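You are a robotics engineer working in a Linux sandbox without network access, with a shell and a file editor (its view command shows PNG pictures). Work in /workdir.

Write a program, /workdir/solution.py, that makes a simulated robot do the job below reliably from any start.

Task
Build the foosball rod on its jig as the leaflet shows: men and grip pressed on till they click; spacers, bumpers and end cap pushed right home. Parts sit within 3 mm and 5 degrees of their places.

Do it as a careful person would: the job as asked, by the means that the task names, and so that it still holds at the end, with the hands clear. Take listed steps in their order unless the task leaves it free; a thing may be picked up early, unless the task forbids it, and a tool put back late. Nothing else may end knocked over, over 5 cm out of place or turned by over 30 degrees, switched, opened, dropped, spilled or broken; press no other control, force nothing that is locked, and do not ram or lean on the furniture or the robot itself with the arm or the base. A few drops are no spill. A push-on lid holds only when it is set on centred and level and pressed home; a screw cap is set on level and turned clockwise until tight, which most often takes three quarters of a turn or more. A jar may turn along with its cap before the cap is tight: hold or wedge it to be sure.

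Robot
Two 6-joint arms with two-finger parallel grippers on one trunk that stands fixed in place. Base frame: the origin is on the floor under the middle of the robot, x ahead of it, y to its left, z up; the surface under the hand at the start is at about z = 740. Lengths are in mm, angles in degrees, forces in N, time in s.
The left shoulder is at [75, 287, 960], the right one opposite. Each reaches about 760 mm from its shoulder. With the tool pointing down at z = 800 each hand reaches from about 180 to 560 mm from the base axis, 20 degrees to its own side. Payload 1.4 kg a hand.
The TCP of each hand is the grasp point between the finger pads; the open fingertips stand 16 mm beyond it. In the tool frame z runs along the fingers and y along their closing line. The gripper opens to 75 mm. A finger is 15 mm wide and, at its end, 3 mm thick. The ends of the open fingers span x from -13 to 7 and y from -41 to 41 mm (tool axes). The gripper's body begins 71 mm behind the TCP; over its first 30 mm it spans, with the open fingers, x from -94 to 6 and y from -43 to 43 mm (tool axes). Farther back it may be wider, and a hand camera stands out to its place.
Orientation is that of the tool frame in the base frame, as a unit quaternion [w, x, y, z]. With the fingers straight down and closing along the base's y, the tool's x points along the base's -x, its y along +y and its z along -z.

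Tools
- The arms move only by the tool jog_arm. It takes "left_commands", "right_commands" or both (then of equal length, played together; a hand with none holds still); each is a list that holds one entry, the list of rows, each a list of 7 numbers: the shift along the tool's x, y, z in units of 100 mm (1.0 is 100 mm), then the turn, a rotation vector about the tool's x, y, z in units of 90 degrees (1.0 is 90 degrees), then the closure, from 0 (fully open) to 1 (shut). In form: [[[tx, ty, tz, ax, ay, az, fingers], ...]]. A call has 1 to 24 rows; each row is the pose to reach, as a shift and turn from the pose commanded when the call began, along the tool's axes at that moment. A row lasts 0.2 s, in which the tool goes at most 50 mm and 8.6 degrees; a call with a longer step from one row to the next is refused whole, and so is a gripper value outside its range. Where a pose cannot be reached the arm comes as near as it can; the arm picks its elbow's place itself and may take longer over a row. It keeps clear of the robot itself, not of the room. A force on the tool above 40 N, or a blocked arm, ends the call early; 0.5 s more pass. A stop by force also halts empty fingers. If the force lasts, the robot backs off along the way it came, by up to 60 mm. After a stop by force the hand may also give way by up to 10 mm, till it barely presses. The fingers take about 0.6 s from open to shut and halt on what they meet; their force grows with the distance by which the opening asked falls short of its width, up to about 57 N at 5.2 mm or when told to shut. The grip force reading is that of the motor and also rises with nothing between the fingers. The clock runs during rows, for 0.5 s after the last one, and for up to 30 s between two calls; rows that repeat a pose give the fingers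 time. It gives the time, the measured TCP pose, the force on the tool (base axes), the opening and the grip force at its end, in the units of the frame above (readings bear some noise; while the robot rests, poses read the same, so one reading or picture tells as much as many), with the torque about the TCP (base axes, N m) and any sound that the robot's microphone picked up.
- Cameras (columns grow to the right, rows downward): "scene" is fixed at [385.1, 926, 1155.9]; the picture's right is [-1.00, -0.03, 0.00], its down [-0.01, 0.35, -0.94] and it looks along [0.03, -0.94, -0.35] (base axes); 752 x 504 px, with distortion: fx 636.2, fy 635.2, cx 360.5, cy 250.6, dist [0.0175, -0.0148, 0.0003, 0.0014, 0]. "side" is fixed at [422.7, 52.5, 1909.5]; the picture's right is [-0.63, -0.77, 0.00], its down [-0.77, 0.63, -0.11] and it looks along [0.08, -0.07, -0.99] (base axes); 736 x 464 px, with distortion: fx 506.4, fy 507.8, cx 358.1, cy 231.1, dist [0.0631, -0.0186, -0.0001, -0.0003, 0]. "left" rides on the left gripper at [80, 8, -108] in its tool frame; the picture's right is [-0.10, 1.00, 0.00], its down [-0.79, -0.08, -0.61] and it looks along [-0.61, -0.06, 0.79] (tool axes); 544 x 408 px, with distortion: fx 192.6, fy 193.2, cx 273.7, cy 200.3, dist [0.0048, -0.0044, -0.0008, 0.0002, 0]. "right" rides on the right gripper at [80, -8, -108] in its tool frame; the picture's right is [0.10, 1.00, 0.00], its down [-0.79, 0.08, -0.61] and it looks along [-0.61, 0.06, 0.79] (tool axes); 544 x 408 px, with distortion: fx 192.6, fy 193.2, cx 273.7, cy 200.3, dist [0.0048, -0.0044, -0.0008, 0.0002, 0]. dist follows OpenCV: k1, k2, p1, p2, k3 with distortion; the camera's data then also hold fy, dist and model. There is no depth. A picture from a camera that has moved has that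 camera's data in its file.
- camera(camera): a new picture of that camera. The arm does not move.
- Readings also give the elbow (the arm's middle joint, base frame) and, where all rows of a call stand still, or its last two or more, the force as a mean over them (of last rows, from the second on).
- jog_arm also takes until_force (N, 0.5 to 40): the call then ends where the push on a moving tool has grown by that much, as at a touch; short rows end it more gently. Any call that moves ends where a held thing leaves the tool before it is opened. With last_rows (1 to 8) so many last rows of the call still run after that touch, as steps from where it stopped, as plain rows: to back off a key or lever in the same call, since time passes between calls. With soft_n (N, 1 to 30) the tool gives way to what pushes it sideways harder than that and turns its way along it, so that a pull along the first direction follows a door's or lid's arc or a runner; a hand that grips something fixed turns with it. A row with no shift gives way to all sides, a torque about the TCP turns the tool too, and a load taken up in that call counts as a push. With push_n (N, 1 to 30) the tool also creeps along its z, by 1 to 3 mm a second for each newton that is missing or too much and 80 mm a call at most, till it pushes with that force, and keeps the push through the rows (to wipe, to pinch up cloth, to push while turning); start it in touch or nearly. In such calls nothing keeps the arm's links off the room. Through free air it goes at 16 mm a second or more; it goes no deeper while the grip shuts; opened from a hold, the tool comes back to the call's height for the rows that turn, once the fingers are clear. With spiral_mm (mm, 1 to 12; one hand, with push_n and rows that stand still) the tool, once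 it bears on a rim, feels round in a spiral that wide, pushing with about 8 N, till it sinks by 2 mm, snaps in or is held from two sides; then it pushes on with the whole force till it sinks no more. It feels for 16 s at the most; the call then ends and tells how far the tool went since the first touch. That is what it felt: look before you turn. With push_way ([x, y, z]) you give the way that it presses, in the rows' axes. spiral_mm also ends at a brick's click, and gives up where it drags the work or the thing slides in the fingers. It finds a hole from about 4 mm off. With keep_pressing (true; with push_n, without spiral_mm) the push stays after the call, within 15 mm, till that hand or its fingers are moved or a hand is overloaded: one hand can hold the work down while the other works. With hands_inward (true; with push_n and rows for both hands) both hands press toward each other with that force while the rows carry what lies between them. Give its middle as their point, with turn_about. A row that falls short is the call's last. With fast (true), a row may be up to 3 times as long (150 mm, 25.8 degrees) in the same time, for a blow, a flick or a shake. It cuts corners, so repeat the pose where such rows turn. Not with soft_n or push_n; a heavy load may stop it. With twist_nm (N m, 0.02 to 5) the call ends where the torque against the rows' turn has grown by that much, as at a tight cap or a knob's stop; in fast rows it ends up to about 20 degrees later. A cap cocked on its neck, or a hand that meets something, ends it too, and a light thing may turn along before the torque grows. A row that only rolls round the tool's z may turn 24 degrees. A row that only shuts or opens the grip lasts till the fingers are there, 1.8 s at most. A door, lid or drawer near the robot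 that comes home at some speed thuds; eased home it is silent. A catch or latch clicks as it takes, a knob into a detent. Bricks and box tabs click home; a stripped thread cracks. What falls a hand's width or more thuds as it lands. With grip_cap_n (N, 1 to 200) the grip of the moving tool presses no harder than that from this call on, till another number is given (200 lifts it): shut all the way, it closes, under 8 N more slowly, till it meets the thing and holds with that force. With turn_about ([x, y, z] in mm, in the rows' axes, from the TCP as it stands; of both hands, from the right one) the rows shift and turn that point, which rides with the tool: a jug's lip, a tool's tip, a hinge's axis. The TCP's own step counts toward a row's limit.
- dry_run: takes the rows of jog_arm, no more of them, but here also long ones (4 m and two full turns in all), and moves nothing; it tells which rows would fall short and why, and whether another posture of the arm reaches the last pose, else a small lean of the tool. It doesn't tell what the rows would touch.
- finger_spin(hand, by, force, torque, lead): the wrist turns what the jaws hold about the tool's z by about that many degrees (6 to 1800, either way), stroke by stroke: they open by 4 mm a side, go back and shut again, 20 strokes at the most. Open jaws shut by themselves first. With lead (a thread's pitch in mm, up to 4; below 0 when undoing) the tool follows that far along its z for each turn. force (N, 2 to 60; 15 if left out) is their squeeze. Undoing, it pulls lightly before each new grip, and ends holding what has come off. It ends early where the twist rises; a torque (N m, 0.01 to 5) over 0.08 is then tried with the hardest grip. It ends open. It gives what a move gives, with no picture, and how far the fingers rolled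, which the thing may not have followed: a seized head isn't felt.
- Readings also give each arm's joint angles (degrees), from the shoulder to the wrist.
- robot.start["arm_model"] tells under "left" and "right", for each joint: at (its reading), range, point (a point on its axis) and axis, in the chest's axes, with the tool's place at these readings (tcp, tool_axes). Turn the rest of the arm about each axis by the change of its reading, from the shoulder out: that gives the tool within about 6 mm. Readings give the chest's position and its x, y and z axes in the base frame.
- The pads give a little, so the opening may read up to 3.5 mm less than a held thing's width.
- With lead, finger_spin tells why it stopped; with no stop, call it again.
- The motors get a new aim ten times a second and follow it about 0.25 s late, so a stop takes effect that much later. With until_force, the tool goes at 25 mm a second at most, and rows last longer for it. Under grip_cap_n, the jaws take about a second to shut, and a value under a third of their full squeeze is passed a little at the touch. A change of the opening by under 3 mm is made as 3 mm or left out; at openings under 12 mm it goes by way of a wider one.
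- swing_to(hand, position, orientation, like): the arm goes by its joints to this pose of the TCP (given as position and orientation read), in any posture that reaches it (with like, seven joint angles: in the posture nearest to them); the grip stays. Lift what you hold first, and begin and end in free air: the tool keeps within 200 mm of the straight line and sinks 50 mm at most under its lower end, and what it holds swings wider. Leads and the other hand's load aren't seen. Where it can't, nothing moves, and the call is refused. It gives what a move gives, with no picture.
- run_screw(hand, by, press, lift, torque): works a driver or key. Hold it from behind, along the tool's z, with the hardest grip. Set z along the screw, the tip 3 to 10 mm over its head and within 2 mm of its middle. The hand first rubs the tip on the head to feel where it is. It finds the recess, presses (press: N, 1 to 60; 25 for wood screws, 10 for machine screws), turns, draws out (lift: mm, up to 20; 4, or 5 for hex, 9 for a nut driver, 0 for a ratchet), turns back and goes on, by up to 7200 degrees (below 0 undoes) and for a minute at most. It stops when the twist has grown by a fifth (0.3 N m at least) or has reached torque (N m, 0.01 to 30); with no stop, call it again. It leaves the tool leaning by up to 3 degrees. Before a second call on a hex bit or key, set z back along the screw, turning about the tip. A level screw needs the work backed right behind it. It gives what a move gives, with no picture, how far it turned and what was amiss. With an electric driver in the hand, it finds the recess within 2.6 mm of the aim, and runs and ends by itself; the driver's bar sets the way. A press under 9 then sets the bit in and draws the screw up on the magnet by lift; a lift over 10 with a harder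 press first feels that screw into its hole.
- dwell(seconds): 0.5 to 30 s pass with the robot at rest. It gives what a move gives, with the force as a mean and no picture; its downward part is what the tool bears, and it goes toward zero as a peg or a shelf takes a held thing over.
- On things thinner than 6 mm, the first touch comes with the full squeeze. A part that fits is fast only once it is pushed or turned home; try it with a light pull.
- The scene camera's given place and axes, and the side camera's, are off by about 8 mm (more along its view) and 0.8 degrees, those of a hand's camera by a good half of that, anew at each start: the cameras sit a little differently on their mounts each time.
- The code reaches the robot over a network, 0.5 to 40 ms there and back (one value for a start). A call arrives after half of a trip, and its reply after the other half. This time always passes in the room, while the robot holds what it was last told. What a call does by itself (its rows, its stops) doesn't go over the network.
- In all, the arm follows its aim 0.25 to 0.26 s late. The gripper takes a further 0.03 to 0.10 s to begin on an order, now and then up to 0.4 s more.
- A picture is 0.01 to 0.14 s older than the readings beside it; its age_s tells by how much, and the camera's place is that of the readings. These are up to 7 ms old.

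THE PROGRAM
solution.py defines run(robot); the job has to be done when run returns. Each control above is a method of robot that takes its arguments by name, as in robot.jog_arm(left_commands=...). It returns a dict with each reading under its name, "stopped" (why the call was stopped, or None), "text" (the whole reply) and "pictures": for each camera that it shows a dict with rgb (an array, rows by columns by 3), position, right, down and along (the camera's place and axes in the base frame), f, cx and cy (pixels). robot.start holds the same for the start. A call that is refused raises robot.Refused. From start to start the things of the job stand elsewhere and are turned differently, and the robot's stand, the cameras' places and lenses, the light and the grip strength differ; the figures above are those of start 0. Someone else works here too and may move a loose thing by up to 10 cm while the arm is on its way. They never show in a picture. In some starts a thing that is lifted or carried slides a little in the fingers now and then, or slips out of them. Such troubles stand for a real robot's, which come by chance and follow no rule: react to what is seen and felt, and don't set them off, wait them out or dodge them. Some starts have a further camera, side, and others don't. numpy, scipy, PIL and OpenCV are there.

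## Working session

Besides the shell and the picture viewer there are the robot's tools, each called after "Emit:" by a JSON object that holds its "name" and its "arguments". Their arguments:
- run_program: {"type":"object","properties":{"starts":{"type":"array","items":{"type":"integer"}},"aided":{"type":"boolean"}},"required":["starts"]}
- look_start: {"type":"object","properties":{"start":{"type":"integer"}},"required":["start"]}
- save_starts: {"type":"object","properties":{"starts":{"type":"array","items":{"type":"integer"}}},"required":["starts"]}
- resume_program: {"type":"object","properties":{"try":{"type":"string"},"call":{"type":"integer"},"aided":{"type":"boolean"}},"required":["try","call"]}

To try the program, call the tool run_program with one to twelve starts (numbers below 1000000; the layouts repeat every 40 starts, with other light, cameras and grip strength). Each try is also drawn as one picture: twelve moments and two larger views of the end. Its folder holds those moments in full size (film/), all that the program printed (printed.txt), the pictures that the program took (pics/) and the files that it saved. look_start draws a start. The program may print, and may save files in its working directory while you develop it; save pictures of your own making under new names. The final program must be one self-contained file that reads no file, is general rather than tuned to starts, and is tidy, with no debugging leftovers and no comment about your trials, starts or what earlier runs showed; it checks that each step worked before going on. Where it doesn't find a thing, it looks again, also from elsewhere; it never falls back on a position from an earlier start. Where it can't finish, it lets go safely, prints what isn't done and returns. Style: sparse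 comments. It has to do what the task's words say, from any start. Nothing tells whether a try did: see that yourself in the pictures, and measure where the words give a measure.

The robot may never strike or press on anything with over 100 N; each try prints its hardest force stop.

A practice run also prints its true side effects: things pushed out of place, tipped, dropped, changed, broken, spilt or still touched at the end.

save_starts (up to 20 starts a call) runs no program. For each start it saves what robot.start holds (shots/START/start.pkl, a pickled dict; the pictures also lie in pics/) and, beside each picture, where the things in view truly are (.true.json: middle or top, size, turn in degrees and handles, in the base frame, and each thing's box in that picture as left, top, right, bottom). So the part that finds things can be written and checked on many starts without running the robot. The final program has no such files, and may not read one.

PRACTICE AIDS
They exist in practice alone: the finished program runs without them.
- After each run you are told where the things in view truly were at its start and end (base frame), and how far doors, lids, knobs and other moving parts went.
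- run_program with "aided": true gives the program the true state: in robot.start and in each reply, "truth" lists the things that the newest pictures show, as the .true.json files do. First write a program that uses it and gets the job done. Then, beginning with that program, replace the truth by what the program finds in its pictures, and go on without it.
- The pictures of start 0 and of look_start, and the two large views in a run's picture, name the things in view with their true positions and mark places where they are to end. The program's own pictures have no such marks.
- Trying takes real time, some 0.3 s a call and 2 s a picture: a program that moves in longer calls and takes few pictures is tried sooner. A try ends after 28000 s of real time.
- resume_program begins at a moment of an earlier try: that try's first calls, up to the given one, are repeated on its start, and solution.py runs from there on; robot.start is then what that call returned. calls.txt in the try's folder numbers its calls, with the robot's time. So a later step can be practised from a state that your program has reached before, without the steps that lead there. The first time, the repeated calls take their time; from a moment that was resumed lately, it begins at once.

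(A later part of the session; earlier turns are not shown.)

```bash
cd /workdir; cat src/e_plan.py src/f_find.py
```

```text
# ---------------------------------------------------------------- room for the hand

def skin(corners, step):
    """Points on the faces of an axis-parallel box."""
    low, high = corners.min(0), corners.max(0)
    points = grid(*(np.linspace(a, b, int((b - a) / step) + 2) for a, b in zip(low, high)))
    return points[((points == low) | (points == high)).any(1)]


def finger_points(width):
    z, share, s, outer = grid((16, 13, 9, 4, -2, -9, -17, -27, -37, -47, -58), np.linspace(0, 1, 7), (-1, 1), (0, 1)).T
    back, thick = -6.2 - 1.19 * (16 - z), 1.7 + 0.275 * (16 - z)
    return np.c_[7 + share * (back - 7), s * (width / 2 + outer * thick), z]


def body_points(width):
    wide = max(43, width / 2 + 27)
    return np.r_[skin(box(-94, 7, -wide, wide, -101, -62), 22), skin(box(68, 94, -20, 20, -122, -95), 14),
                 skin(box(-80, -8, -35, 35, -200, -120), 45)]


class Relief:
    """The heights of what stands on the table, on a millimetre grid, with the leaflet as a slope behind the jig."""

    CORNER = np.array([-400, -760])

    def __init__(self, bodies):
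        self.top, self.maps = np.zeros((1520, 760), np.float32), {}
        for p in sorted((carry(M, p) for shape, M in bodies for p in shape.parts), key=lambda p: p[:, 2].max()):
            outline = cv2.convexHull(np.round((p[:, :2] - self.CORNER) * 8).astype(np.int32))
            cv2.fillConvexPoly(self.top, outline, float(p[:, 2].max()), shift=3)
        self.top[360:-360] = np.maximum(self.top[360:-360], np.clip((np.arange(760) + self.CORNER[0] - 145) * 2.2, 0, 330))

    def clearance(self, points, margin):
        """How far the lowest of the points is over whatever lies within margin mm of it."""
        if margin not in self.maps:
            form = cv2.MORPH_ELLIPSE if margin < 5 else cv2.MORPH_RECT
            self.maps[margin] = cv2.dilate(self.top, cv2.getStructuringElement(form, (2 * margin + 1,) * 2))
        x, y = (np.clip(points[..., k] - self.CORNER[k] + 0.5, 0, self.top.shape[1 - k] - 1).astype(np.int32) for k in (0, 1))
        return (points[..., 2] - self.maps[margin][y, x]).min(-1)

    def crowding(self, tools, width):
        """A cost that grows as the hand at each pose nears other things and is infinite where it would hit them."""
        fingers, body = carry(tools, finger_points(width)), carry(tools, body_points(width))
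        return (np.where((self.clearance(fingers, 0) < -0.5) | (self.clearance(body, 8) < 4), np.inf, 0)
                + 0.8 * (self.clearance(fingers, 2) < -0.5) + 0.2 * (self.clearance(fingers, 4) < -0.5))


def tool_at(tip, lean, yaw=0, tilt=0):
    """Tool poses with the middle of the fingertips at tip, leaning away from the camera, tilted sideways and turned."""
    return pose(tip, rz(yaw) @ rx(tilt) @ ry(-np.asarray(lean, float)) @ DOWN) @ pose([-0.4, 0, -16])


def upward(tool):
    """The steepest way that keeps the jaws on either side of what is between them."""
    return unit(EZ - tool[:3, 1] * tool[2, 1])


def access(arm, tools, relief, openings):
    """The cost of bringing the open hand down to each pose."""
    cost = arm.strain(tools)
    good = np.isfinite(cost)
    if good.any():
        cost[good] += arm.strain(shifted(tools[good], EZ * 40))
    openings = np.broadcast_to(openings, cost.shape)
    for opening in np.unique(openings):
        good = np.isfinite(cost) & (openings == opening)
        if good.any():
            cost[good] += relief.crowding(tools[good], opening)
    return cost


class Grasps:
    """Ways to take a thing: tool poses in its frame, costs, openings, and which of them suit its fitting."""

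    def __init__(self, *families):
        columns = zip(*([tools, *np.broadcast_arrays(*rest, tools[:, 0, 0])[:3]] for tools, *rest in families))
        self.tools, self.costs, self.openings, self.final = map(np.concatenate, columns)


def shell_grasps(kind):
    """Best across the torso with the camera over the foot, clear of walls and rod; else askew, or by legs or foot."""
    floor = -14 if kind == "plain" else 0
    lean = np.array([0, 6, 12, 20, 28, 35, 41, 46, 50])
    x = -1 + 0 * lean if kind == "plain" else np.interp(lean, (0, 35, 50), (-18, -11.5, -10.5))
    tips = np.c_[x, 0 * x, floor + (1.5 if kind == "plain" else 2.5) + 6.6 * sin(lean)]
    families = [(tool_at(tips, lean), np.abs(lean - 20) / 100 + extra, opening, True) for opening, extra in ((44, 0), (37, 0.5))]
    for x, width, extra in ((-4, 30, 0.1), (-36, 20, 0.8), (-66, 22, 1.6)):
        for skew in (0, 20, 35, 50):
            lean, yaw, way = grid((-20, -10, 0, 12, 25, 36, 45, 52), (0, 180), {-skew, skew}).T
            tips = np.c_[x + 0 * lean, 0 * lean, floor + 1.5 + 6.6 * np.abs(sin(lean))]
            opening = min(75, round((width + 16 * sin(skew)) / cos(skew) + 11))
            families.append((tool_at(tips, lean, yaw + way), np.abs(lean - 10) / 100 + extra + skew / 15, opening, False))
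    return Grasps(*families)


def tube_grasps(kind):
    """Across the sides, at a slant to the axis that is small for fitting; else, for a ring, by its faces."""
    shape, ways = SHAPES[kind], []
    for slant, lead, cost in ((10, 0.4, 0), (0, 0.4, 0.1), (20, 0.4, 0.1), (-15, 0.4, 1), (30, 0.4, 1), (40, 0.2, 1.2), (50, 0.2, 1.5),
                              (40, 0.7, 1.6), (50, 0.7, 1.9), (70, 0.2, 3), (90, 0.2, 3), (70, 0.9, 3.3), (90, 0.9, 3.3)):
        tip = pose([-7 * cos(slant), 0, shape.half * (1 - lead) - 6.6 * cos(slant)], ry(slant - 90))
        ways.append((tip, cost, 2 * shape.radius, slant <= 50))
        ways.append((rx(180) @ tip, cost + 0.5 * (not shape.bore), 2 * shape.radius, slant <= (50 if shape.bore else 10)))
    if shape.bore:
        ways += [(rx(flip) @ pose([-2, 0, 0], ry(-90) @ rz(90)), 3, 2 * shape.half, False) for flip in (0, 180)]
    return Grasps(*((rz(np.arange(0, 360, 15)) @ tip @ pose([-0.4, 0, -16]), cost + tight, round(width + room), suits)
                    for tip, cost, width, suits in ways for room, tight in ((14, 0), (7, 0.5))))


def as_gripped(kind, M):
    """How a tube at M in the tool's frame lies once the jaws have shut: its mouth leads and its x points to the hand."""
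    axis = M[:3, 2]
    if abs(axis[1]) > 0.7:
        return pose(place(M) * [1, 0, 1], np.c_[-EZ, -EX, EY])
    axis = unit(axis * [1, 0, 1])
    if SHAPES[kind].bore and axis[0] + 0.3 * axis[2] < 0:
        axis = -axis
    y = EY if axis[0] + 0.3 * axis[2] > 0 else -EY
    return pose(place(M) * [1, 0, 1], np.c_[np.cross(y, axis), y, axis])


def on_rod(s, y, roll):
    """Poses of a tube on that side of the rod, its z inward and its x leaning from upright toward the robot."""
    return pose(np.multiply.outer(y, s * EY) + AXIS * EZ, ry(-np.asarray(roll, float)) @ pose(R=np.c_[EZ, -s * EX, -s * EY]))


GRASPS = {kind: tube_grasps(kind) if kind in TUBES else shell_grasps(kind) for kind in SHAPES if kind != "rod"}
BARE = Relief([])


def hand_points(arm):
    """Points on the hand and what it holds, in the tool's frame."""
    points = [finger_points(max(arm.width, arm.opening))[::3], body_points(75)]
    return np.vstack(points + ([carry(arm.in_hand, arm.held.shape.hull)] if arm.held else []))


def route(arm, M, relief):
    """Poses that lead up, across and down to M, high enough to pass over everything."""
    here, points = arm.goal, hand_points(arm)
    qa, qb = arm.solve(here)[0], arm.solve(M)[0]
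    count = int(max(norm(place(M) - place(here)) / 40, np.abs(qb - qa).max() / 7)) + 2
    share = (0.5 - 0.5 * cos(np.arange(count + 1) * 180 / count)) * 0.4 + np.linspace(0, 0.6, count + 1)
    path = pose(place(here) + np.outer(share, place(M) - place(here)), arm.model(qa + np.outer(share, qb - qa), arm.errors))
    lack = 22 - relief.clearance(carry(path, points), 16)
    if lack.max() > 0:
        path[:, 2, 3] = np.maximum(path[:, 2, 3], (path[:, 2, 3] + lack)[lack > 0].max())
    up, down = (int(d / 22 + 0.8) for d in (path[0, 2, 3] - here[2, 3], path[-1, 2, 3] - M[2, 3]))
    return [*(between(here, path[0], up) if up else []), *path, *([path[-1], *between(path[-1], M, down)] if down else []), M, M]


def viewpoint(arm, point, distance, relief, yaws=(0, -30, 30)):
    """A tool pose whose camera sees the point from as steeply above as the arm allows."""
    lean, yaw, far = grid(np.arange(-15, 46, 7.5), yaws, (1, 1.2)).T
    R = rz(yaw) @ ry(-lean) @ DOWN
    sight = R[:, :3, :3] @ arm.mount[:3, :3] @ unit(np.array([0, -0.33, 1]))
    tools = pose(point - sight * (distance * far)[:, None] - R[:, :3, :3] @ place(arm.mount), R)
    cost = arm.strain(tools) + np.abs(lean) / 40 + np.abs(yaw - yaws[0]) / 150 + (far - 1) * 3
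    cost[relief.clearance(carry(tools, hand_points(arm)), 16) < 15] = np.inf
    return tools[cost.argmin()] if np.isfinite(cost.min()) else None


# ---------------------------------------------------------------- finding things

WOOD_COLOUR = np.array([1, 0.81, 0.6], np.float32)


class Thing:
    def __init__(self, kind, M):
        self.kind, self.shape, self.pose = kind, SHAPES[kind], M
        self.fitted, self.score, self.misses = False, 0.0, 0

    @property
    def body(self):
        return self.shape, self.pose

    def threaded(self, s):
        """Whether a tube is on that side of the fitted rod."""
        x, y, z = place(self.pose)
        return np.hypot(x, z - AXIS) < 5 and 250 < s * y < ROD_END + self.shape.half


def find_jig(view):
    """Poses of the jig in the base frame that suit the view, best first."""
    bodies = [(JIG, np.eye(4)), (ROD, ROD_REST)]
    trials = grid(np.arange(-60, 61, 6), np.arange(-72, 73, 8), (-16, 0, 16), (-2.4, -0.8, 0.8, 2.4))
    found = []
    for x, y in grid((480, 600, 720), (-130, 20, 170)):
        edges = Edges(view, [(s, pose([x, y, 740]) @ M) for s, M in bodies], most=300)
        if len(edges.uv) > 100:
            poses = pose(trials[:, :3] + [x, y, 740], rz(trials[:, 3]))
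            score = view.lined_up(view.project(carry(poses, edges.points - [x, y, 740])), edges.across).mean(1)
            found.append((score.max(), poses[score.argmax()]))
    fits = [(Fit([view], [(s, J @ M) for s, M in bodies], place(J), spread((10, 10, 8), (0.8, 0.8, 1)), most=500), J)
            for _, J in sorted(found, key=lambda f: -f[0])[:4]]
    return [fit.move @ J for fit, J in sorted(fits, key=lambda f: -f[0].score)]


def colours(view):
    """How red, white and black each pixel is, from 0 to 1, against the colour of the wood."""
    if not hasattr(view, "masks"):
        uv = view.project(grid(np.arange(-210, 70, 8), np.arange(-560, 561, 8), [0]))
        u, v = uv[view.inside(uv)].astype(int).T
        rgb = cv2.GaussianBlur(view.rgb.astype(np.float32), (0, 0), 0.6)
        wood = rgb[v, u][view.free[v, u] > 0]
        wood = np.median(wood if len(wood) > 20 else rgb.reshape(-1, 3), 0)
        r, g, b = np.moveaxis(rgb / wood * WOOD_COLOUR, 2, 0)
        # Differences between the channels aren't changed by sheen.
        tan, red, light = (r - b) / 0.4, (r - 1.8 * g + 0.8 * b) / (r - 0.5 * g + 0.1), (r + g + b) / WOOD_COLOUR.sum()
        woody = ((tan > 0.5) & (red < 0.15)).astype(np.float32)
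        tan, light = (c * (cv2.blur(woody, (61, 61)) + 0.02) / (cv2.blur(c * woody, (61, 61)) + 0.02) for c in (tan, light))
        view.masks = {RED: np.clip((red - 0.08) / 0.14, 0, 1) * np.clip((r - g - 0.08) / 0.08, 0, 1),
                      WHITE: np.clip((0.6 - tan / np.maximum(light, 1)) / 0.25, 0, 1) * np.clip((light - 0.8) / 0.2, 0, 1),
                      BLACK: np.clip((0.46 - tan) / 0.24, 0, 1) * np.clip((0.95 - light) / 0.2, 0, 1)}
    return view.masks


def evidence(view, material, others):
    """For each pixel, 1 where it has that colour, -1 where it hasn't and 0 where that tells nothing."""
    mask = colours(view)[material]
    table = np.zeros(mask.shape, np.uint8)
    rim = np.r_[grid(np.linspace(-246, 150, 30), (-595, 595), [0]), grid((-246, 150), np.linspace(-595, 595, 60), [0])]
    cv2.fillConvexPoly(table, cv2.convexHull(view.project(rim).astype(np.int32)), 1)
    alike = [(shape, M) for shape, M in others if material in shape.material or shape is ROD
             or (material == WHITE and shape is SHAPES["striped"])]
    telling = view.free * table * (1 - cv2.dilate(view.outline(alike), np.ones((2, 2))))
    if material == WHITE:
        size = int(30 * view.f[0] / view.eye[2])
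        glare = cv2.blur(mask * telling, (2 * size,) * 2) / (cv2.blur(telling, (2 * size,) * 2) + 0.1) > 0.33
        telling = telling * (1 - cv2.dilate(glare.astype(np.uint8), np.ones((size, size))))
    return (2 * mask - 1) * telling


def best_views(views, points, count=2):
    """The views that show most of the points, and largest."""
    def worth(view):
        uv = view.project(points)
        return (view.inside(uv) * view.sample(view.free, uv)).mean() ** 2 / norm(view.eye - points.mean(0))
    return sorted(views, key=worth, reverse=True)[:count]


def plan_form(yaw):
    """A shell's outline about its middle, on a 2.5 mm grid."""
    form = np.zeros((57, 57), np.uint8)
    for part in SHAPES["plain"].parts:
        corners = carry(rz(yaw), part - MIDDLES["plain"])[:, :2] / 2.5 + 28
        cv2.fillConvexPoly(form, cv2.convexHull(np.round(corners * 8).astype(np.int32)), 1, shift=3)
    return form.astype(np.float32)


FORMS = [plan_form(yaw) for yaw in range(0, 360, 6)]


def shell_matches(views, others, z):
    """Where a shell's outline at height z covers red that the bodies don't account for: match, middle and yaw, best first."""
    xs, ys = np.arange(-300, 170, 2.5), np.arange(-680, 680, 2.5)
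    points = np.stack([*np.meshgrid(xs, ys), np.full((len(ys), len(xs)), z)], -1)
    total, weight = 0, 1e-4
    for view in views:
        sign = evidence(view, RED, others)
        sign = np.maximum(sign, np.minimum(2 * colours(view)[WHITE] - 1, cv2.dilate(sign, np.ones((9, 9)))) * (sign != 0))
        uv, far = view.project(points), norm(points - view.eye, axis=-1)
        value = view.sample(sign, uv) * view.inside(uv) * (view.eye[2] / far) ** 4 * (300 / far) ** 2
        total, weight = total + np.maximum(value, 0), weight + np.abs(value)
    red = (total / weight).astype(np.float32)
    scores = np.array([cv2.filter2D(red, -1, (1.6 * f - 0.6 * cv2.dilate(f, np.ones((7, 7)))) / f.sum(), borderType=0) for f in FORMS])
    matches = []
    while scores.max() > 0.3 and len(matches) < 12:
        k, j, i = np.unravel_index(scores.argmax(), scores.shape)
        matches.append((scores.max(), points[j, i], 6 * k))
        rows = slice(max(j - 60, 0), j + 60)
        taken = np.zeros_like(red)
        taken[j, i] = 1
        taken = cv2.filter2D(taken[rows], -1, FORMS[k][::-1, ::-1].copy(), borderType=0)
        for form, score in zip(FORMS, scores):
            score[rows] -= 2 * cv2.filter2D(taken, -1, form / form.sum(), borderType=0)
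    return matches


def match_shell(kinds, rolls, point, yaw, slack, views, others):
    """The shell, of those kinds and rolled by one of those angles, that best fits the views near a match."""
    best, options = best_views(views, point + box(-40, 40, -40, 40, 0, 1), 3 if len(rolls) > 1 else 2), []
    for kind, roll, end in itertools.product(sorted(set(kinds)), rolls, (0, 180)):
        thing = Thing(kind, pose(point, rz(yaw + end) @ rx(roll)) @ pose(-MIDDLES[kind]))
        fit = Fit(best, [thing.body], point, spread(*slack, rz(yaw)), others, most=200)
        thing.pose = fit.move @ thing.pose
        sunk = max(-2.5 - carry(thing.pose, thing.shape.hull)[:, 2].min(), 0)
        thing.score = fit.score * min(fit.count / 120, 1) - 0.06 * (roll != 0) - 0.03 * sunk
        options.append(thing)
    print("   shell", point, yaw, *(f"{t.score:.2f}" for t in options))  #D
    return max(options, key=lambda t: t.score)


def find_shells(kinds, views, others):
    """Shells of the wanted kinds: first those that lie flat on the table, then any at other heights and slants."""
    kinds, found = [kind for kind in kinds if kind in MIDDLES], []

    def bodies():
        return [*others, *(t.body for t in found)]

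    for _, point, yaw in shell_matches(views, others, 7) if kinds else []:
        thing = kinds and match_shell(kinds, [0], point, yaw, ((4, 4, 1), (1, 1, 4)), views, bodies())
        if thing and thing.score > 0.53:
            found.append(thing)
            kinds.remove(thing.kind)
    while kinds:
        matches = sorted((m for z in (7, 19, 34, 52) for m in shell_matches(views, bodies(), z)[:2]), key=lambda m: -m[0])
        options = [match_shell(kinds, (0, 180, 90, -90), point, yaw, ((5, 4, 5), (12, 9, 5)), views, bodies())
                   for _, point, yaw in matches[:3]]
        thing = max(options, key=lambda t: t.score, default=None)
        if thing is None or thing.score < 0.33:
            break
        found.append(thing)
        kinds.remove(thing.kind)
    return found


def along(centre, axis):
    """The pose of a tube with that middle and axis, its y level."""
    y = unit(np.cross(EZ + [1e-6, 0, 0], axis))
    return pose(centre, np.stack([np.cross(y, axis), y, axis], -1))


def ribbing(view, poses):
    """Square mm of a bumper, at each pose, on which the picture's lines run round its axis as its ribs and bore do."""
    rings = (12.8, -4.5, 0), (12.8, 0, 0), (12.8, 4.5, 0), (8.5, -10, -1), (8.5, 10, 1)
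    points = np.vstack([circle(r, z, 16) for r, z, _ in rings])
    normals = np.vstack([circle(1 - abs(face), face, 16) for _, _, face in rings])
    uv, ahead = (view.project(carry(poses @ rz(a), points)) for a in (0, 2))
    facing = (unit(carry(inv(poses), view.eye)[:, None] - points) * normals).sum(-1)
    return 18 * (np.clip(facing * 1.3 - 0.3, 0, 1) * view.lined_up(uv, unit(ahead - uv)[..., ::-1] * [1, -1])).sum(1)


def match_tube(shape, views, signs, others, centre, scatter):
    """The pose near centre at which the tube's outline covers most of its colour and least else, and that area in square mm."""
    rng, size, samples = np.random.default_rng(0), np.hypot(shape.radius, shape.half), []
    for view, sign in zip(views, signs):
        far = norm(view.eye - centre)
        across = unit(np.cross(view.eye - centre, [EX, np.cross(view.eye - centre, EX)]))
        disc = rng.permutation(grid(*[np.linspace(-1, 1, 34)] * 2))
        points = centre + disc[norm(disc, axis=1) < 1] @ across * (size + 2 * scatter)
        uv, rays = view.project(points), unit(points - view.eye)
        value = view.sample(sign, uv) * view.inside(uv) * (cast(others, view.eye, rays)[0] > far - 4)
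        samples.append((view.eye, rays[value != 0].astype(np.float32), value[value != 0] * ((size + 2 * scatter) * 2 / 33) ** 2))

    def score(trials):
        c, a = trials[:, :3].astype(np.float32), unit(trials[:, 3:]).astype(np.float32)
        lowest = c[:, 2] - shape.half * np.abs(a[:, 2]) - shape.radius * np.hypot(a[:, 0], a[:, 1])
        total = -10 * np.minimum(lowest, 0) ** 2
        for eye, rays, value in samples:
            w = eye.astype(np.float32) - c
            s, slope = (w * a).sum(1, keepdims=True), a @ rays.T + 1e-7
            A, B, C = 1.00001 - slope ** 2, w @ rays.T - s * slope, (w * w).sum(1, keepdims=True) - s * s
            t0, t1 = (-shape.half - s) / slope, (shape.half - s) / slope
            nearest, first, last = (np.sqrt(np.abs((A * t + 2 * B) * t + C))
                                    for t in (np.clip(-B / A, np.minimum(t0, t1), np.maximum(t0, t1)), t0, t1))
            cover = np.clip(np.minimum(shape.radius - nearest, np.maximum(first, last) - shape.bore + 9 * (not shape.bore)) * 0.7 + 0.5, 0, 1)
            total = total + cover @ value / len(samples)
        if shape is SHAPES["bumper"]:
            total = total + sum(ribbing(view, along(c, a)) for view in views) / len(views)
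        return total

    axes = unit(rng.standard_normal((400, 3)) * ([1, 1, 0.2] if shape.half > 20 else 1))
    trials = np.c_[centre + rng.standard_normal((400, 3)) * scatter * 0.6, axes]
    for k in range(7):
        best = trials[np.argsort(-score(trials))[:max(8, 30 - 5 * k)]]
        noise = rng.standard_normal((160, 6)) * np.r_[[scatter * 0.5] * 3, [3 / size] * 3] * 0.68 ** k
        trials = np.r_[best, best[rng.integers(len(best), size=160)] + noise]
        trials[:, 3:] = unit(trials[:, 3:])
    return along(best[0, :3], best[0, 3:]), float(score(best[:1])[0])


def at_rest(kind, M):
    """The pose of a loose tube, set level or upright where it nearly is, and down on what bears it."""
    shape, (x, y, z), axis = SHAPES[kind], place(M), M[:3, 2]
    axis = unit(axis * ([1, 1, 0] if abs(axis[2]) < 0.12 else EZ if abs(axis[2]) > 0.985 else 1))
    floor = 3.3 * (-198 < x < -110 and 350 < abs(y) < 440)
    levels = np.array([floor + shape.half * abs(axis[2]) + shape.radius * norm(axis[:2]), CRADLES[kind][2], z + 4])
    k = np.abs(levels - z).argmin()
    a = np.cross(M[:3, 2], axis)
    return pose([x, y, levels[k] if k < 2 else z], turn(np.degrees(a)) @ M[:3, :3])


def mouth_first(shape, M, views, others):
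    """The pose of a cap or grip, turned so that its z leaves the end that shows a dark bore."""
    vote = -0.03 * np.sign(M[1, 3]) * M[1, 2]
    for end in (1, -1):
        total, weight = 0, 0.1
        for view in views:
            bore, rim = (carry(M, circle(r, end * shape.half, 12)) for r in (4.5, shape.radius / 2 + 4))
            facing, far = end * unit(view.eye - bore.mean(0)) @ M[:3, 2], norm(bore - view.eye, axis=1)
            if (facing > 0.2 and view.inside(view.project(rim)).all()
                    and (cast([*others, *view.hand], view.eye, unit(bore - view.eye))[0] > far).all()):
                dark, light = (np.percentile(view.sample(view.light, view.project(points)), 30) + 3 for points in (bore, rim))
                w = (facing * 300 / far[0]) ** 2
                total, weight = total + w * np.clip(0.87 - dark / light, -0.15, 0.3), weight + w
        vote += end * total / weight
        print(f"      end {end * M[:3, 2].round(1)} {total / weight:.2f} {weight:.1f}")  #D
    return M if vote > 0 else M @ rx(180)


def explain(kinds, centre, views, others):
    """For each kind, how well such a tube near centre accounts for the views, and that tube."""
    best, options = best_views(views, centre + box(-20, 20, -20, 20, -10, 10), 3), {}
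    signs = [evidence(view, SHAPES[kinds[0]].material[0], others) for view in best]
    for kind in set(kinds):
        shape = SHAPES[kind]
        M, area = match_tube(shape, best, signs, others, centre, 18 if kind == "grip" else 6)
        if not shape.bore:
            M = mouth_first(shape, M, views, others)
        fit = Fit(best, [(shape, M)], place(M), spread(1.5, 5), others, most=300, seek=False)
        options[kind] = area * (0.7 + fit.score / 2), Thing(kind, at_rest(kind, fit.move @ M))
        print(f"   tube {centre} {kind} {place(fit.move @ M).round()} {(fit.move @ M)[:3, 2].round(2)} area {area:.0f} fit {fit.score:.2f} {fit.count}")  #D
    return options


def most_coloured(points, views, material, size, others):
    """The point round which the views show most of a colour that the bodies don't account for, or None."""
    votes, weight = 0, 2e-4
    for view in views:
        uv, far = view.project(points), norm(points - view.eye, axis=1)
        w = view.inside(uv) * view.sample(view.free, uv) * (view.eye[2] / far) ** 2 * (200 / far) ** 2
        blurred = cv2.GaussianBlur(np.maximum(evidence(view, material, others), 0), (0, 0), size * view.f[0] / view.eye[2])
        votes, weight = votes + w * view.sample(blurred, uv), weight + w + 0.01
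    return points[(votes / weight).argmax()] if (votes / weight).max() > 0.08 else None


def find_tubes(kinds, views, others):
    """Rings, cap and grip of the wanted kinds, wherever their colour isn't accounted for by the other bodies."""
    def likeliest(blob):
        return max(blob.values(), key=lambda option: option[0])[1]

    found = []
    for group, size in ((["grip"], 16), (["spacer"], 5.5), (["bumper", "cap"], 5.5)):
        wanted, blobs, bodies = [kind for kind in kinds if kind in group], [], [*others, *(t.body for t in found)]
        points = grid(np.arange(-240, 140, 4), np.arange(-580, 581, 4), (12, 26, 44))
        for _ in range(len(wanted) + 2):
            known = bodies + [likeliest(blob).body for blob in blobs]
            centre = most_coloured(points, views, TUBES[group[0]][2], size, known) if len(blobs) < len(wanted) else None
            if centre is None:
                break
            blob = explain(wanted, centre, views, known)
            if max(worth for worth, _ in blob.values()) > 22 * size:
                blobs.append(blob)
            points = points[norm((points - centre)[:, :2], axis=1) > 12]
        for k in [*range(len(blobs))] * 2:
            centre, rest = place(likeliest(blobs[k]).pose), [likeliest(blob) for blob in blobs if blob is not blobs[k]]
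            if any(norm(place(t.pose) - centre) < 45 for t in rest):
                blobs[k] = explain(wanted, centre, views, bodies + [t.body for t in rest])
        if blobs:
            worth = np.array([[blob[kind][0] for kind in wanted] for blob in blobs])
            found += [blobs[i][wanted[j]][1] for i, j in zip(*linear_sum_assignment(-worth))]
    return found
```

```bash
cd /workdir; cat src/g_job.py
```

```text
# ---------------------------------------------------------------- seeing, moving and handling

PIVOT = np.array([0, 0, 9.0])
SLIP = spread((3, 0.5, 4), (1, 10, 1))
SQUEEZE = {"spacer": 30, "bumper": 12, "cap": 12, "grip": 25}


class Cell:
    """The two arms, what is known of the things, and the skills that all steps share."""

    def __init__(self, robot):
        self.robot, self.arms = robot, [Arm(robot, name) for name in SIDE]
        self.things, self.rod = [], Thing("rod", ROD_REST)

    def loose(self, kind=None):
        return [t for t in self.things if not t.fitted and kind in (None, t.kind)]

    def bodies(self, but=()):
        held = [arm.held for arm in self.arms]
        return [(JIG, np.eye(4)), *(t.body for t in [self.rod, *self.things] if t not in but and t not in held)]

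    def relief(self, *but):
        return Relief(self.bodies(but))

    # -------- seeing

    def check_hold(self, arm, view, wide):
        """Sees how the held thing sits: near where it was taken, or else within the wide prior."""
        thing, shape = arm.held, arm.held.shape
        if thing.kind in TUBES and shape.material[0] == BLACK and abs(arm.taken[1, 2]) < 0.7:
            shape = tube_shape(*TUBES[thing.kind], squash=min(1, arm.width / 2 / shape.radius))
        narrow = spread((0.5, 0.2, 1.3), (0.3, 2, 0.3)) if thing.kind in TUBES else spread((1.2, 0.5, 1.2), (1, 3, 1))
        view.pose, view.hand = arm.mount, hand_bodies(np.eye(4), arm.width)
        fit = Fit([view], [(shape, arm.taken)], PIVOT, narrow, most=500)
        print(f"    in hand {fit.score:.2f} {fit.count} {fit.x.round(1)}")  #D
        if wide is not None:
            slid = Fit([view], [(shape, arm.taken)], PIVOT, wide, most=500)
            if slid.score > max(fit.score + 0.1, 0.35):
                print(f"    SLID {slid.score:.2f} {slid.count} {slid.x.round(1)}")  #D
                arm.in_hand = arm.taken = slid.move @ arm.taken
                return
        if fit.score > 0.3:
            arm.in_hand = fit.move @ arm.taken

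    def look(self, arm, wide=None):
        """Takes a picture, and from it how the held thing sits and where the hand is."""
        view = arm.view()
        if arm.held and arm.held is not self.rod:
            self.still_held(arm)
            self.check_hold(arm, view, wide)
        loose = self.loose()
        fit = arm.locate(view, arm.q, arm.width, self.bodies(loose), [t.body for t in loose if t is not arm.held])
        print(f"    look {arm.name} {fit.score:.2f} {fit.count} {fit.x.round(1)} sd {np.sqrt(np.diag(fit.cov))[:3].round(2)}")  #D
        if arm.held and arm.held is not self.rod:
            arm.held.pose = arm.tool @ arm.in_hand
        return view

    def still_held(self, arm):
        if arm.width < 5:
            thing, arm.held = arm.held, None
            self.lose(thing, "slipped out of the hand")

    def lose(self, thing, why):
        self.things.remove(thing)
        raise Trouble(f"the {thing.kind} {why}")

    def refind(self, thing, view, slack):
        fit = best_fit([view], [thing.body], carry(thing.pose, thing.shape.hull.mean(0)), slack, self.bodies([thing]))
        print(f"    refind {fit.score:.2f} {fit.count} {fit.x.round(1)}")  #D
        if fit.score < 0.4:
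            self.lose(thing, "isn't where it was expected")
        thing.pose = fit.move @ thing.pose
        if thing.kind in TUBES and thing.pose[2, 3] < 38:
            thing.pose = at_rest(thing.kind, thing.pose)

    def survey(self):
        """Finds the jig, how each arm errs, and the loose parts."""
        jig = find_jig(View(self.robot.start["pictures"]["scene"]))[0]
        print("jig", place(jig).round())  #D
        views = []
        for arm in self.arms:
            arm.base = inv(jig)
            arm.stay()
        for arm in self.arms:
            shots = []
            for y, opening in ((110, 75), (290, 30), (440, 55)):
                self.travel(arm, viewpoint(arm, np.array([-105, y * arm.s, 0]), 320, self.relief()), opening)
                shots.append((arm.view(), arm.q, arm.width))
                arm.find_fingers(shots[-1][0], arm.width)
            print("mount", gap(arm.mount, arm.told_mount).round(1))  #D
            for shot in shots + shots[:1]:
                fit = arm.locate(*shot, self.bodies(), [])
                print(f"    survey {arm.name} {fit.score:.2f} {fit.count} {fit.x.round(1)}")  #D
            views += [shot[0] for shot in shots]
            arm.stay()
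        self.list_parts(views)

    def missing(self):
        kinds = ["plain", "striped"] * 5 + ["spacer", "bumper"] * 2 + ["cap", "grip"]
        for thing in self.things:
            if thing.kind in kinds:
                kinds.remove(thing.kind)
        return kinds

    def views_of(self, arm, point, distance, yaws=(0, -30, 30)):
        """A picture of that place, or none if the camera can't get there."""
        M = viewpoint(arm, np.array(point, float), distance, self.relief(), yaws)
        if M is None:
            return []
        self.travel(arm, M, 75)
        return [self.look(arm)]

    def list_parts(self, views):
        """Keeps the loose things that the views show in their places and finds the rest, the tubes from near by."""
        for thing in self.loose():
            best = best_views(views, carry(thing.pose, thing.shape.hull))
            fit = Fit(best, [thing.body], place(thing.pose), spread(1, 1), self.bodies([thing]), most=200, seek=False)
            if fit.score < 0.35:
                print(f"   gone {thing.kind} {place(thing.pose).round()} {fit.score:.2f}")  #D
                self.things.remove(thing)
        if {"plain", "striped"} & set(self.missing()):
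            self.things += find_shells(views, self.bodies(), [t for t in self.things if t.kind not in TUBES])
        spots = np.array([place(t.pose) for t in find_tubes(self.missing(), views, self.bodies())])
        while len(spots):
            near = norm(spots - spots[0], axis=1) < 105
            point, spots = spots[near].mean(0), spots[~near]
            for yaw in (-80, 0, 80):
                views += self.views_of(self.arms[int(point[1] < 0)], point, 190, np.array([1, 0.6]) * yaw * np.sign(point[1]))
        self.things += find_tubes(self.missing(), views, self.bodies())
        print("missing", self.missing())  #D

    def take_stock(self):
        """Looks over the loose parts anew, and from more places while some are missing."""
        views = []
        for x, distance, ys in ((-105, 320, (110, 290, 440)), (20, 260, (80, 260, 430)), (-150, 220, (70, 230, 390, 520))):
            for arm, y in itertools.product(self.arms, ys):
                views += self.views_of(arm, (x, y * arm.s, 0), distance)
            self.list_parts(views)
            if not self.missing():
                return

    # -------- moving

    def park(self, arm):
        home = arm.base @ pose([270, 390 * arm.s, 960], DOWN)
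        if norm(place(home) - place(arm.goal)) > 30:
            arm.trim = np.zeros(6)
            arm.follow(route(arm, home, self.relief()))

    def travel(self, arm, M, opening=None):
        for other in self.arms:
            if other is not arm and arm.s * (M[1, 3] - other.goal[1, 3]) < 330:
                self.park(other)
        path = route(arm, M, self.relief())
        if opening is not None:
            arm.opening = opening
        arm.trim = np.zeros(6)
        if arm.follow(path)["stopped"]:
            raise Trouble("the hand was stopped on its way")
        print("    travel", gap(arm.tool, M).round(1))  #D
        # A miss in free air tells how far the robot's commanded pose has strayed from the one kept here.
        share = 1 if norm(gap(arm.tool, M) * [1, 1, 1, 3, 3, 3]) > 9 else 0.3
        arm.aim = links(joints(arm.aim, arm.s)[0] + (arm.q - arm.asked) * share, arm.s)[-1]

    def take(self, arm, thing, grasp, opening):
        """Comes down on the thing, watching it, and shuts the jaws."""
        slack = spread((3, 3, 1), 6) if thing.kind in TUBES else spread((3, 3, 0.7), (1, 1, 3))
        tool = thing.pose @ grasp
        up = upward(tool)
        self.travel(arm, shifted(tool @ pose([0, 0, -25]), up * 35), opening)
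        self.refind(thing, self.look(arm), slack)
        arm.slide(shifted(thing.pose @ grasp, up * 18), 20)
        self.refind(thing, self.look(arm), slack / 2)
        tool = thing.pose @ grasp
        settle({arm: shifted(tool, up * 18)}, (1.2, 1.2, 4), 2)
        arm.slide(tool, 6)
        settle({arm: tool}, (1.5, 2, 1.5), 2)
        reply = arm.grip(0, SQUEEZE.get(thing.kind, 200))
        print("    gripped", arm.width, reply[arm.name + "_gripper_force"], gap(arm.tool, tool).round(1))  #D
        if arm.width < 6:
            self.lose(thing, "wasn't between the jaws")
        M = inv(arm.tool) @ thing.pose
        arm.held, arm.trim = thing, np.zeros(6)
        arm.in_hand = arm.taken = as_gripped(thing.kind, M) if thing.kind in TUBES else M

    def pick(self, arm, thing, grasp, opening):
        self.take(arm, thing, grasp, opening)
        arm.slide(shifted(arm.goal, EZ * 30))
        skew = 0 if thing.kind in TUBES else angle(*np.abs(grasp[1::-1, 1]))
        self.look(arm, spread((2, 1 + skew / 20, 2), (2, 6, 2 + skew * 0.6)))

    def let_go(self, arm):
        thing = arm.held
        thing.pose = arm.tool @ arm.in_hand
        arm.stay()
        arm.follow([arm.goal])
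        wide = 2 * thing.shape.radius if thing.kind in TUBES and abs(arm.in_hand[1, 2]) < 0.7 else arm.width
        arm.grip(wide + 9)
        arm.held, up = None, upward(arm.goal)
        arm.follow([*arm.way(shifted(arm.goal, up * 22), 7)[:-1], *[shifted(arm.goal @ pose([0, 0, -15]), up * 35)] * 2])
        return thing

    def put_down(self, arm, spot):
        self.travel(arm, shifted(spot @ inv(arm.in_hand), EZ * 20))
        self.look(arm, SLIP)
        if arm.held.kind in TUBES:
            settle({arm: shifted(spot @ inv(arm.in_hand), EZ * 12)}, (1.5, 1.5, 4), 2)
        arm.slide(shifted(spot @ inv(arm.in_hand), -EZ * 4), 6)
        thing = self.let_go(arm)
        self.refind(thing, self.look(arm), spread((3, 3, 1.5), (3, 3, 4)))
```

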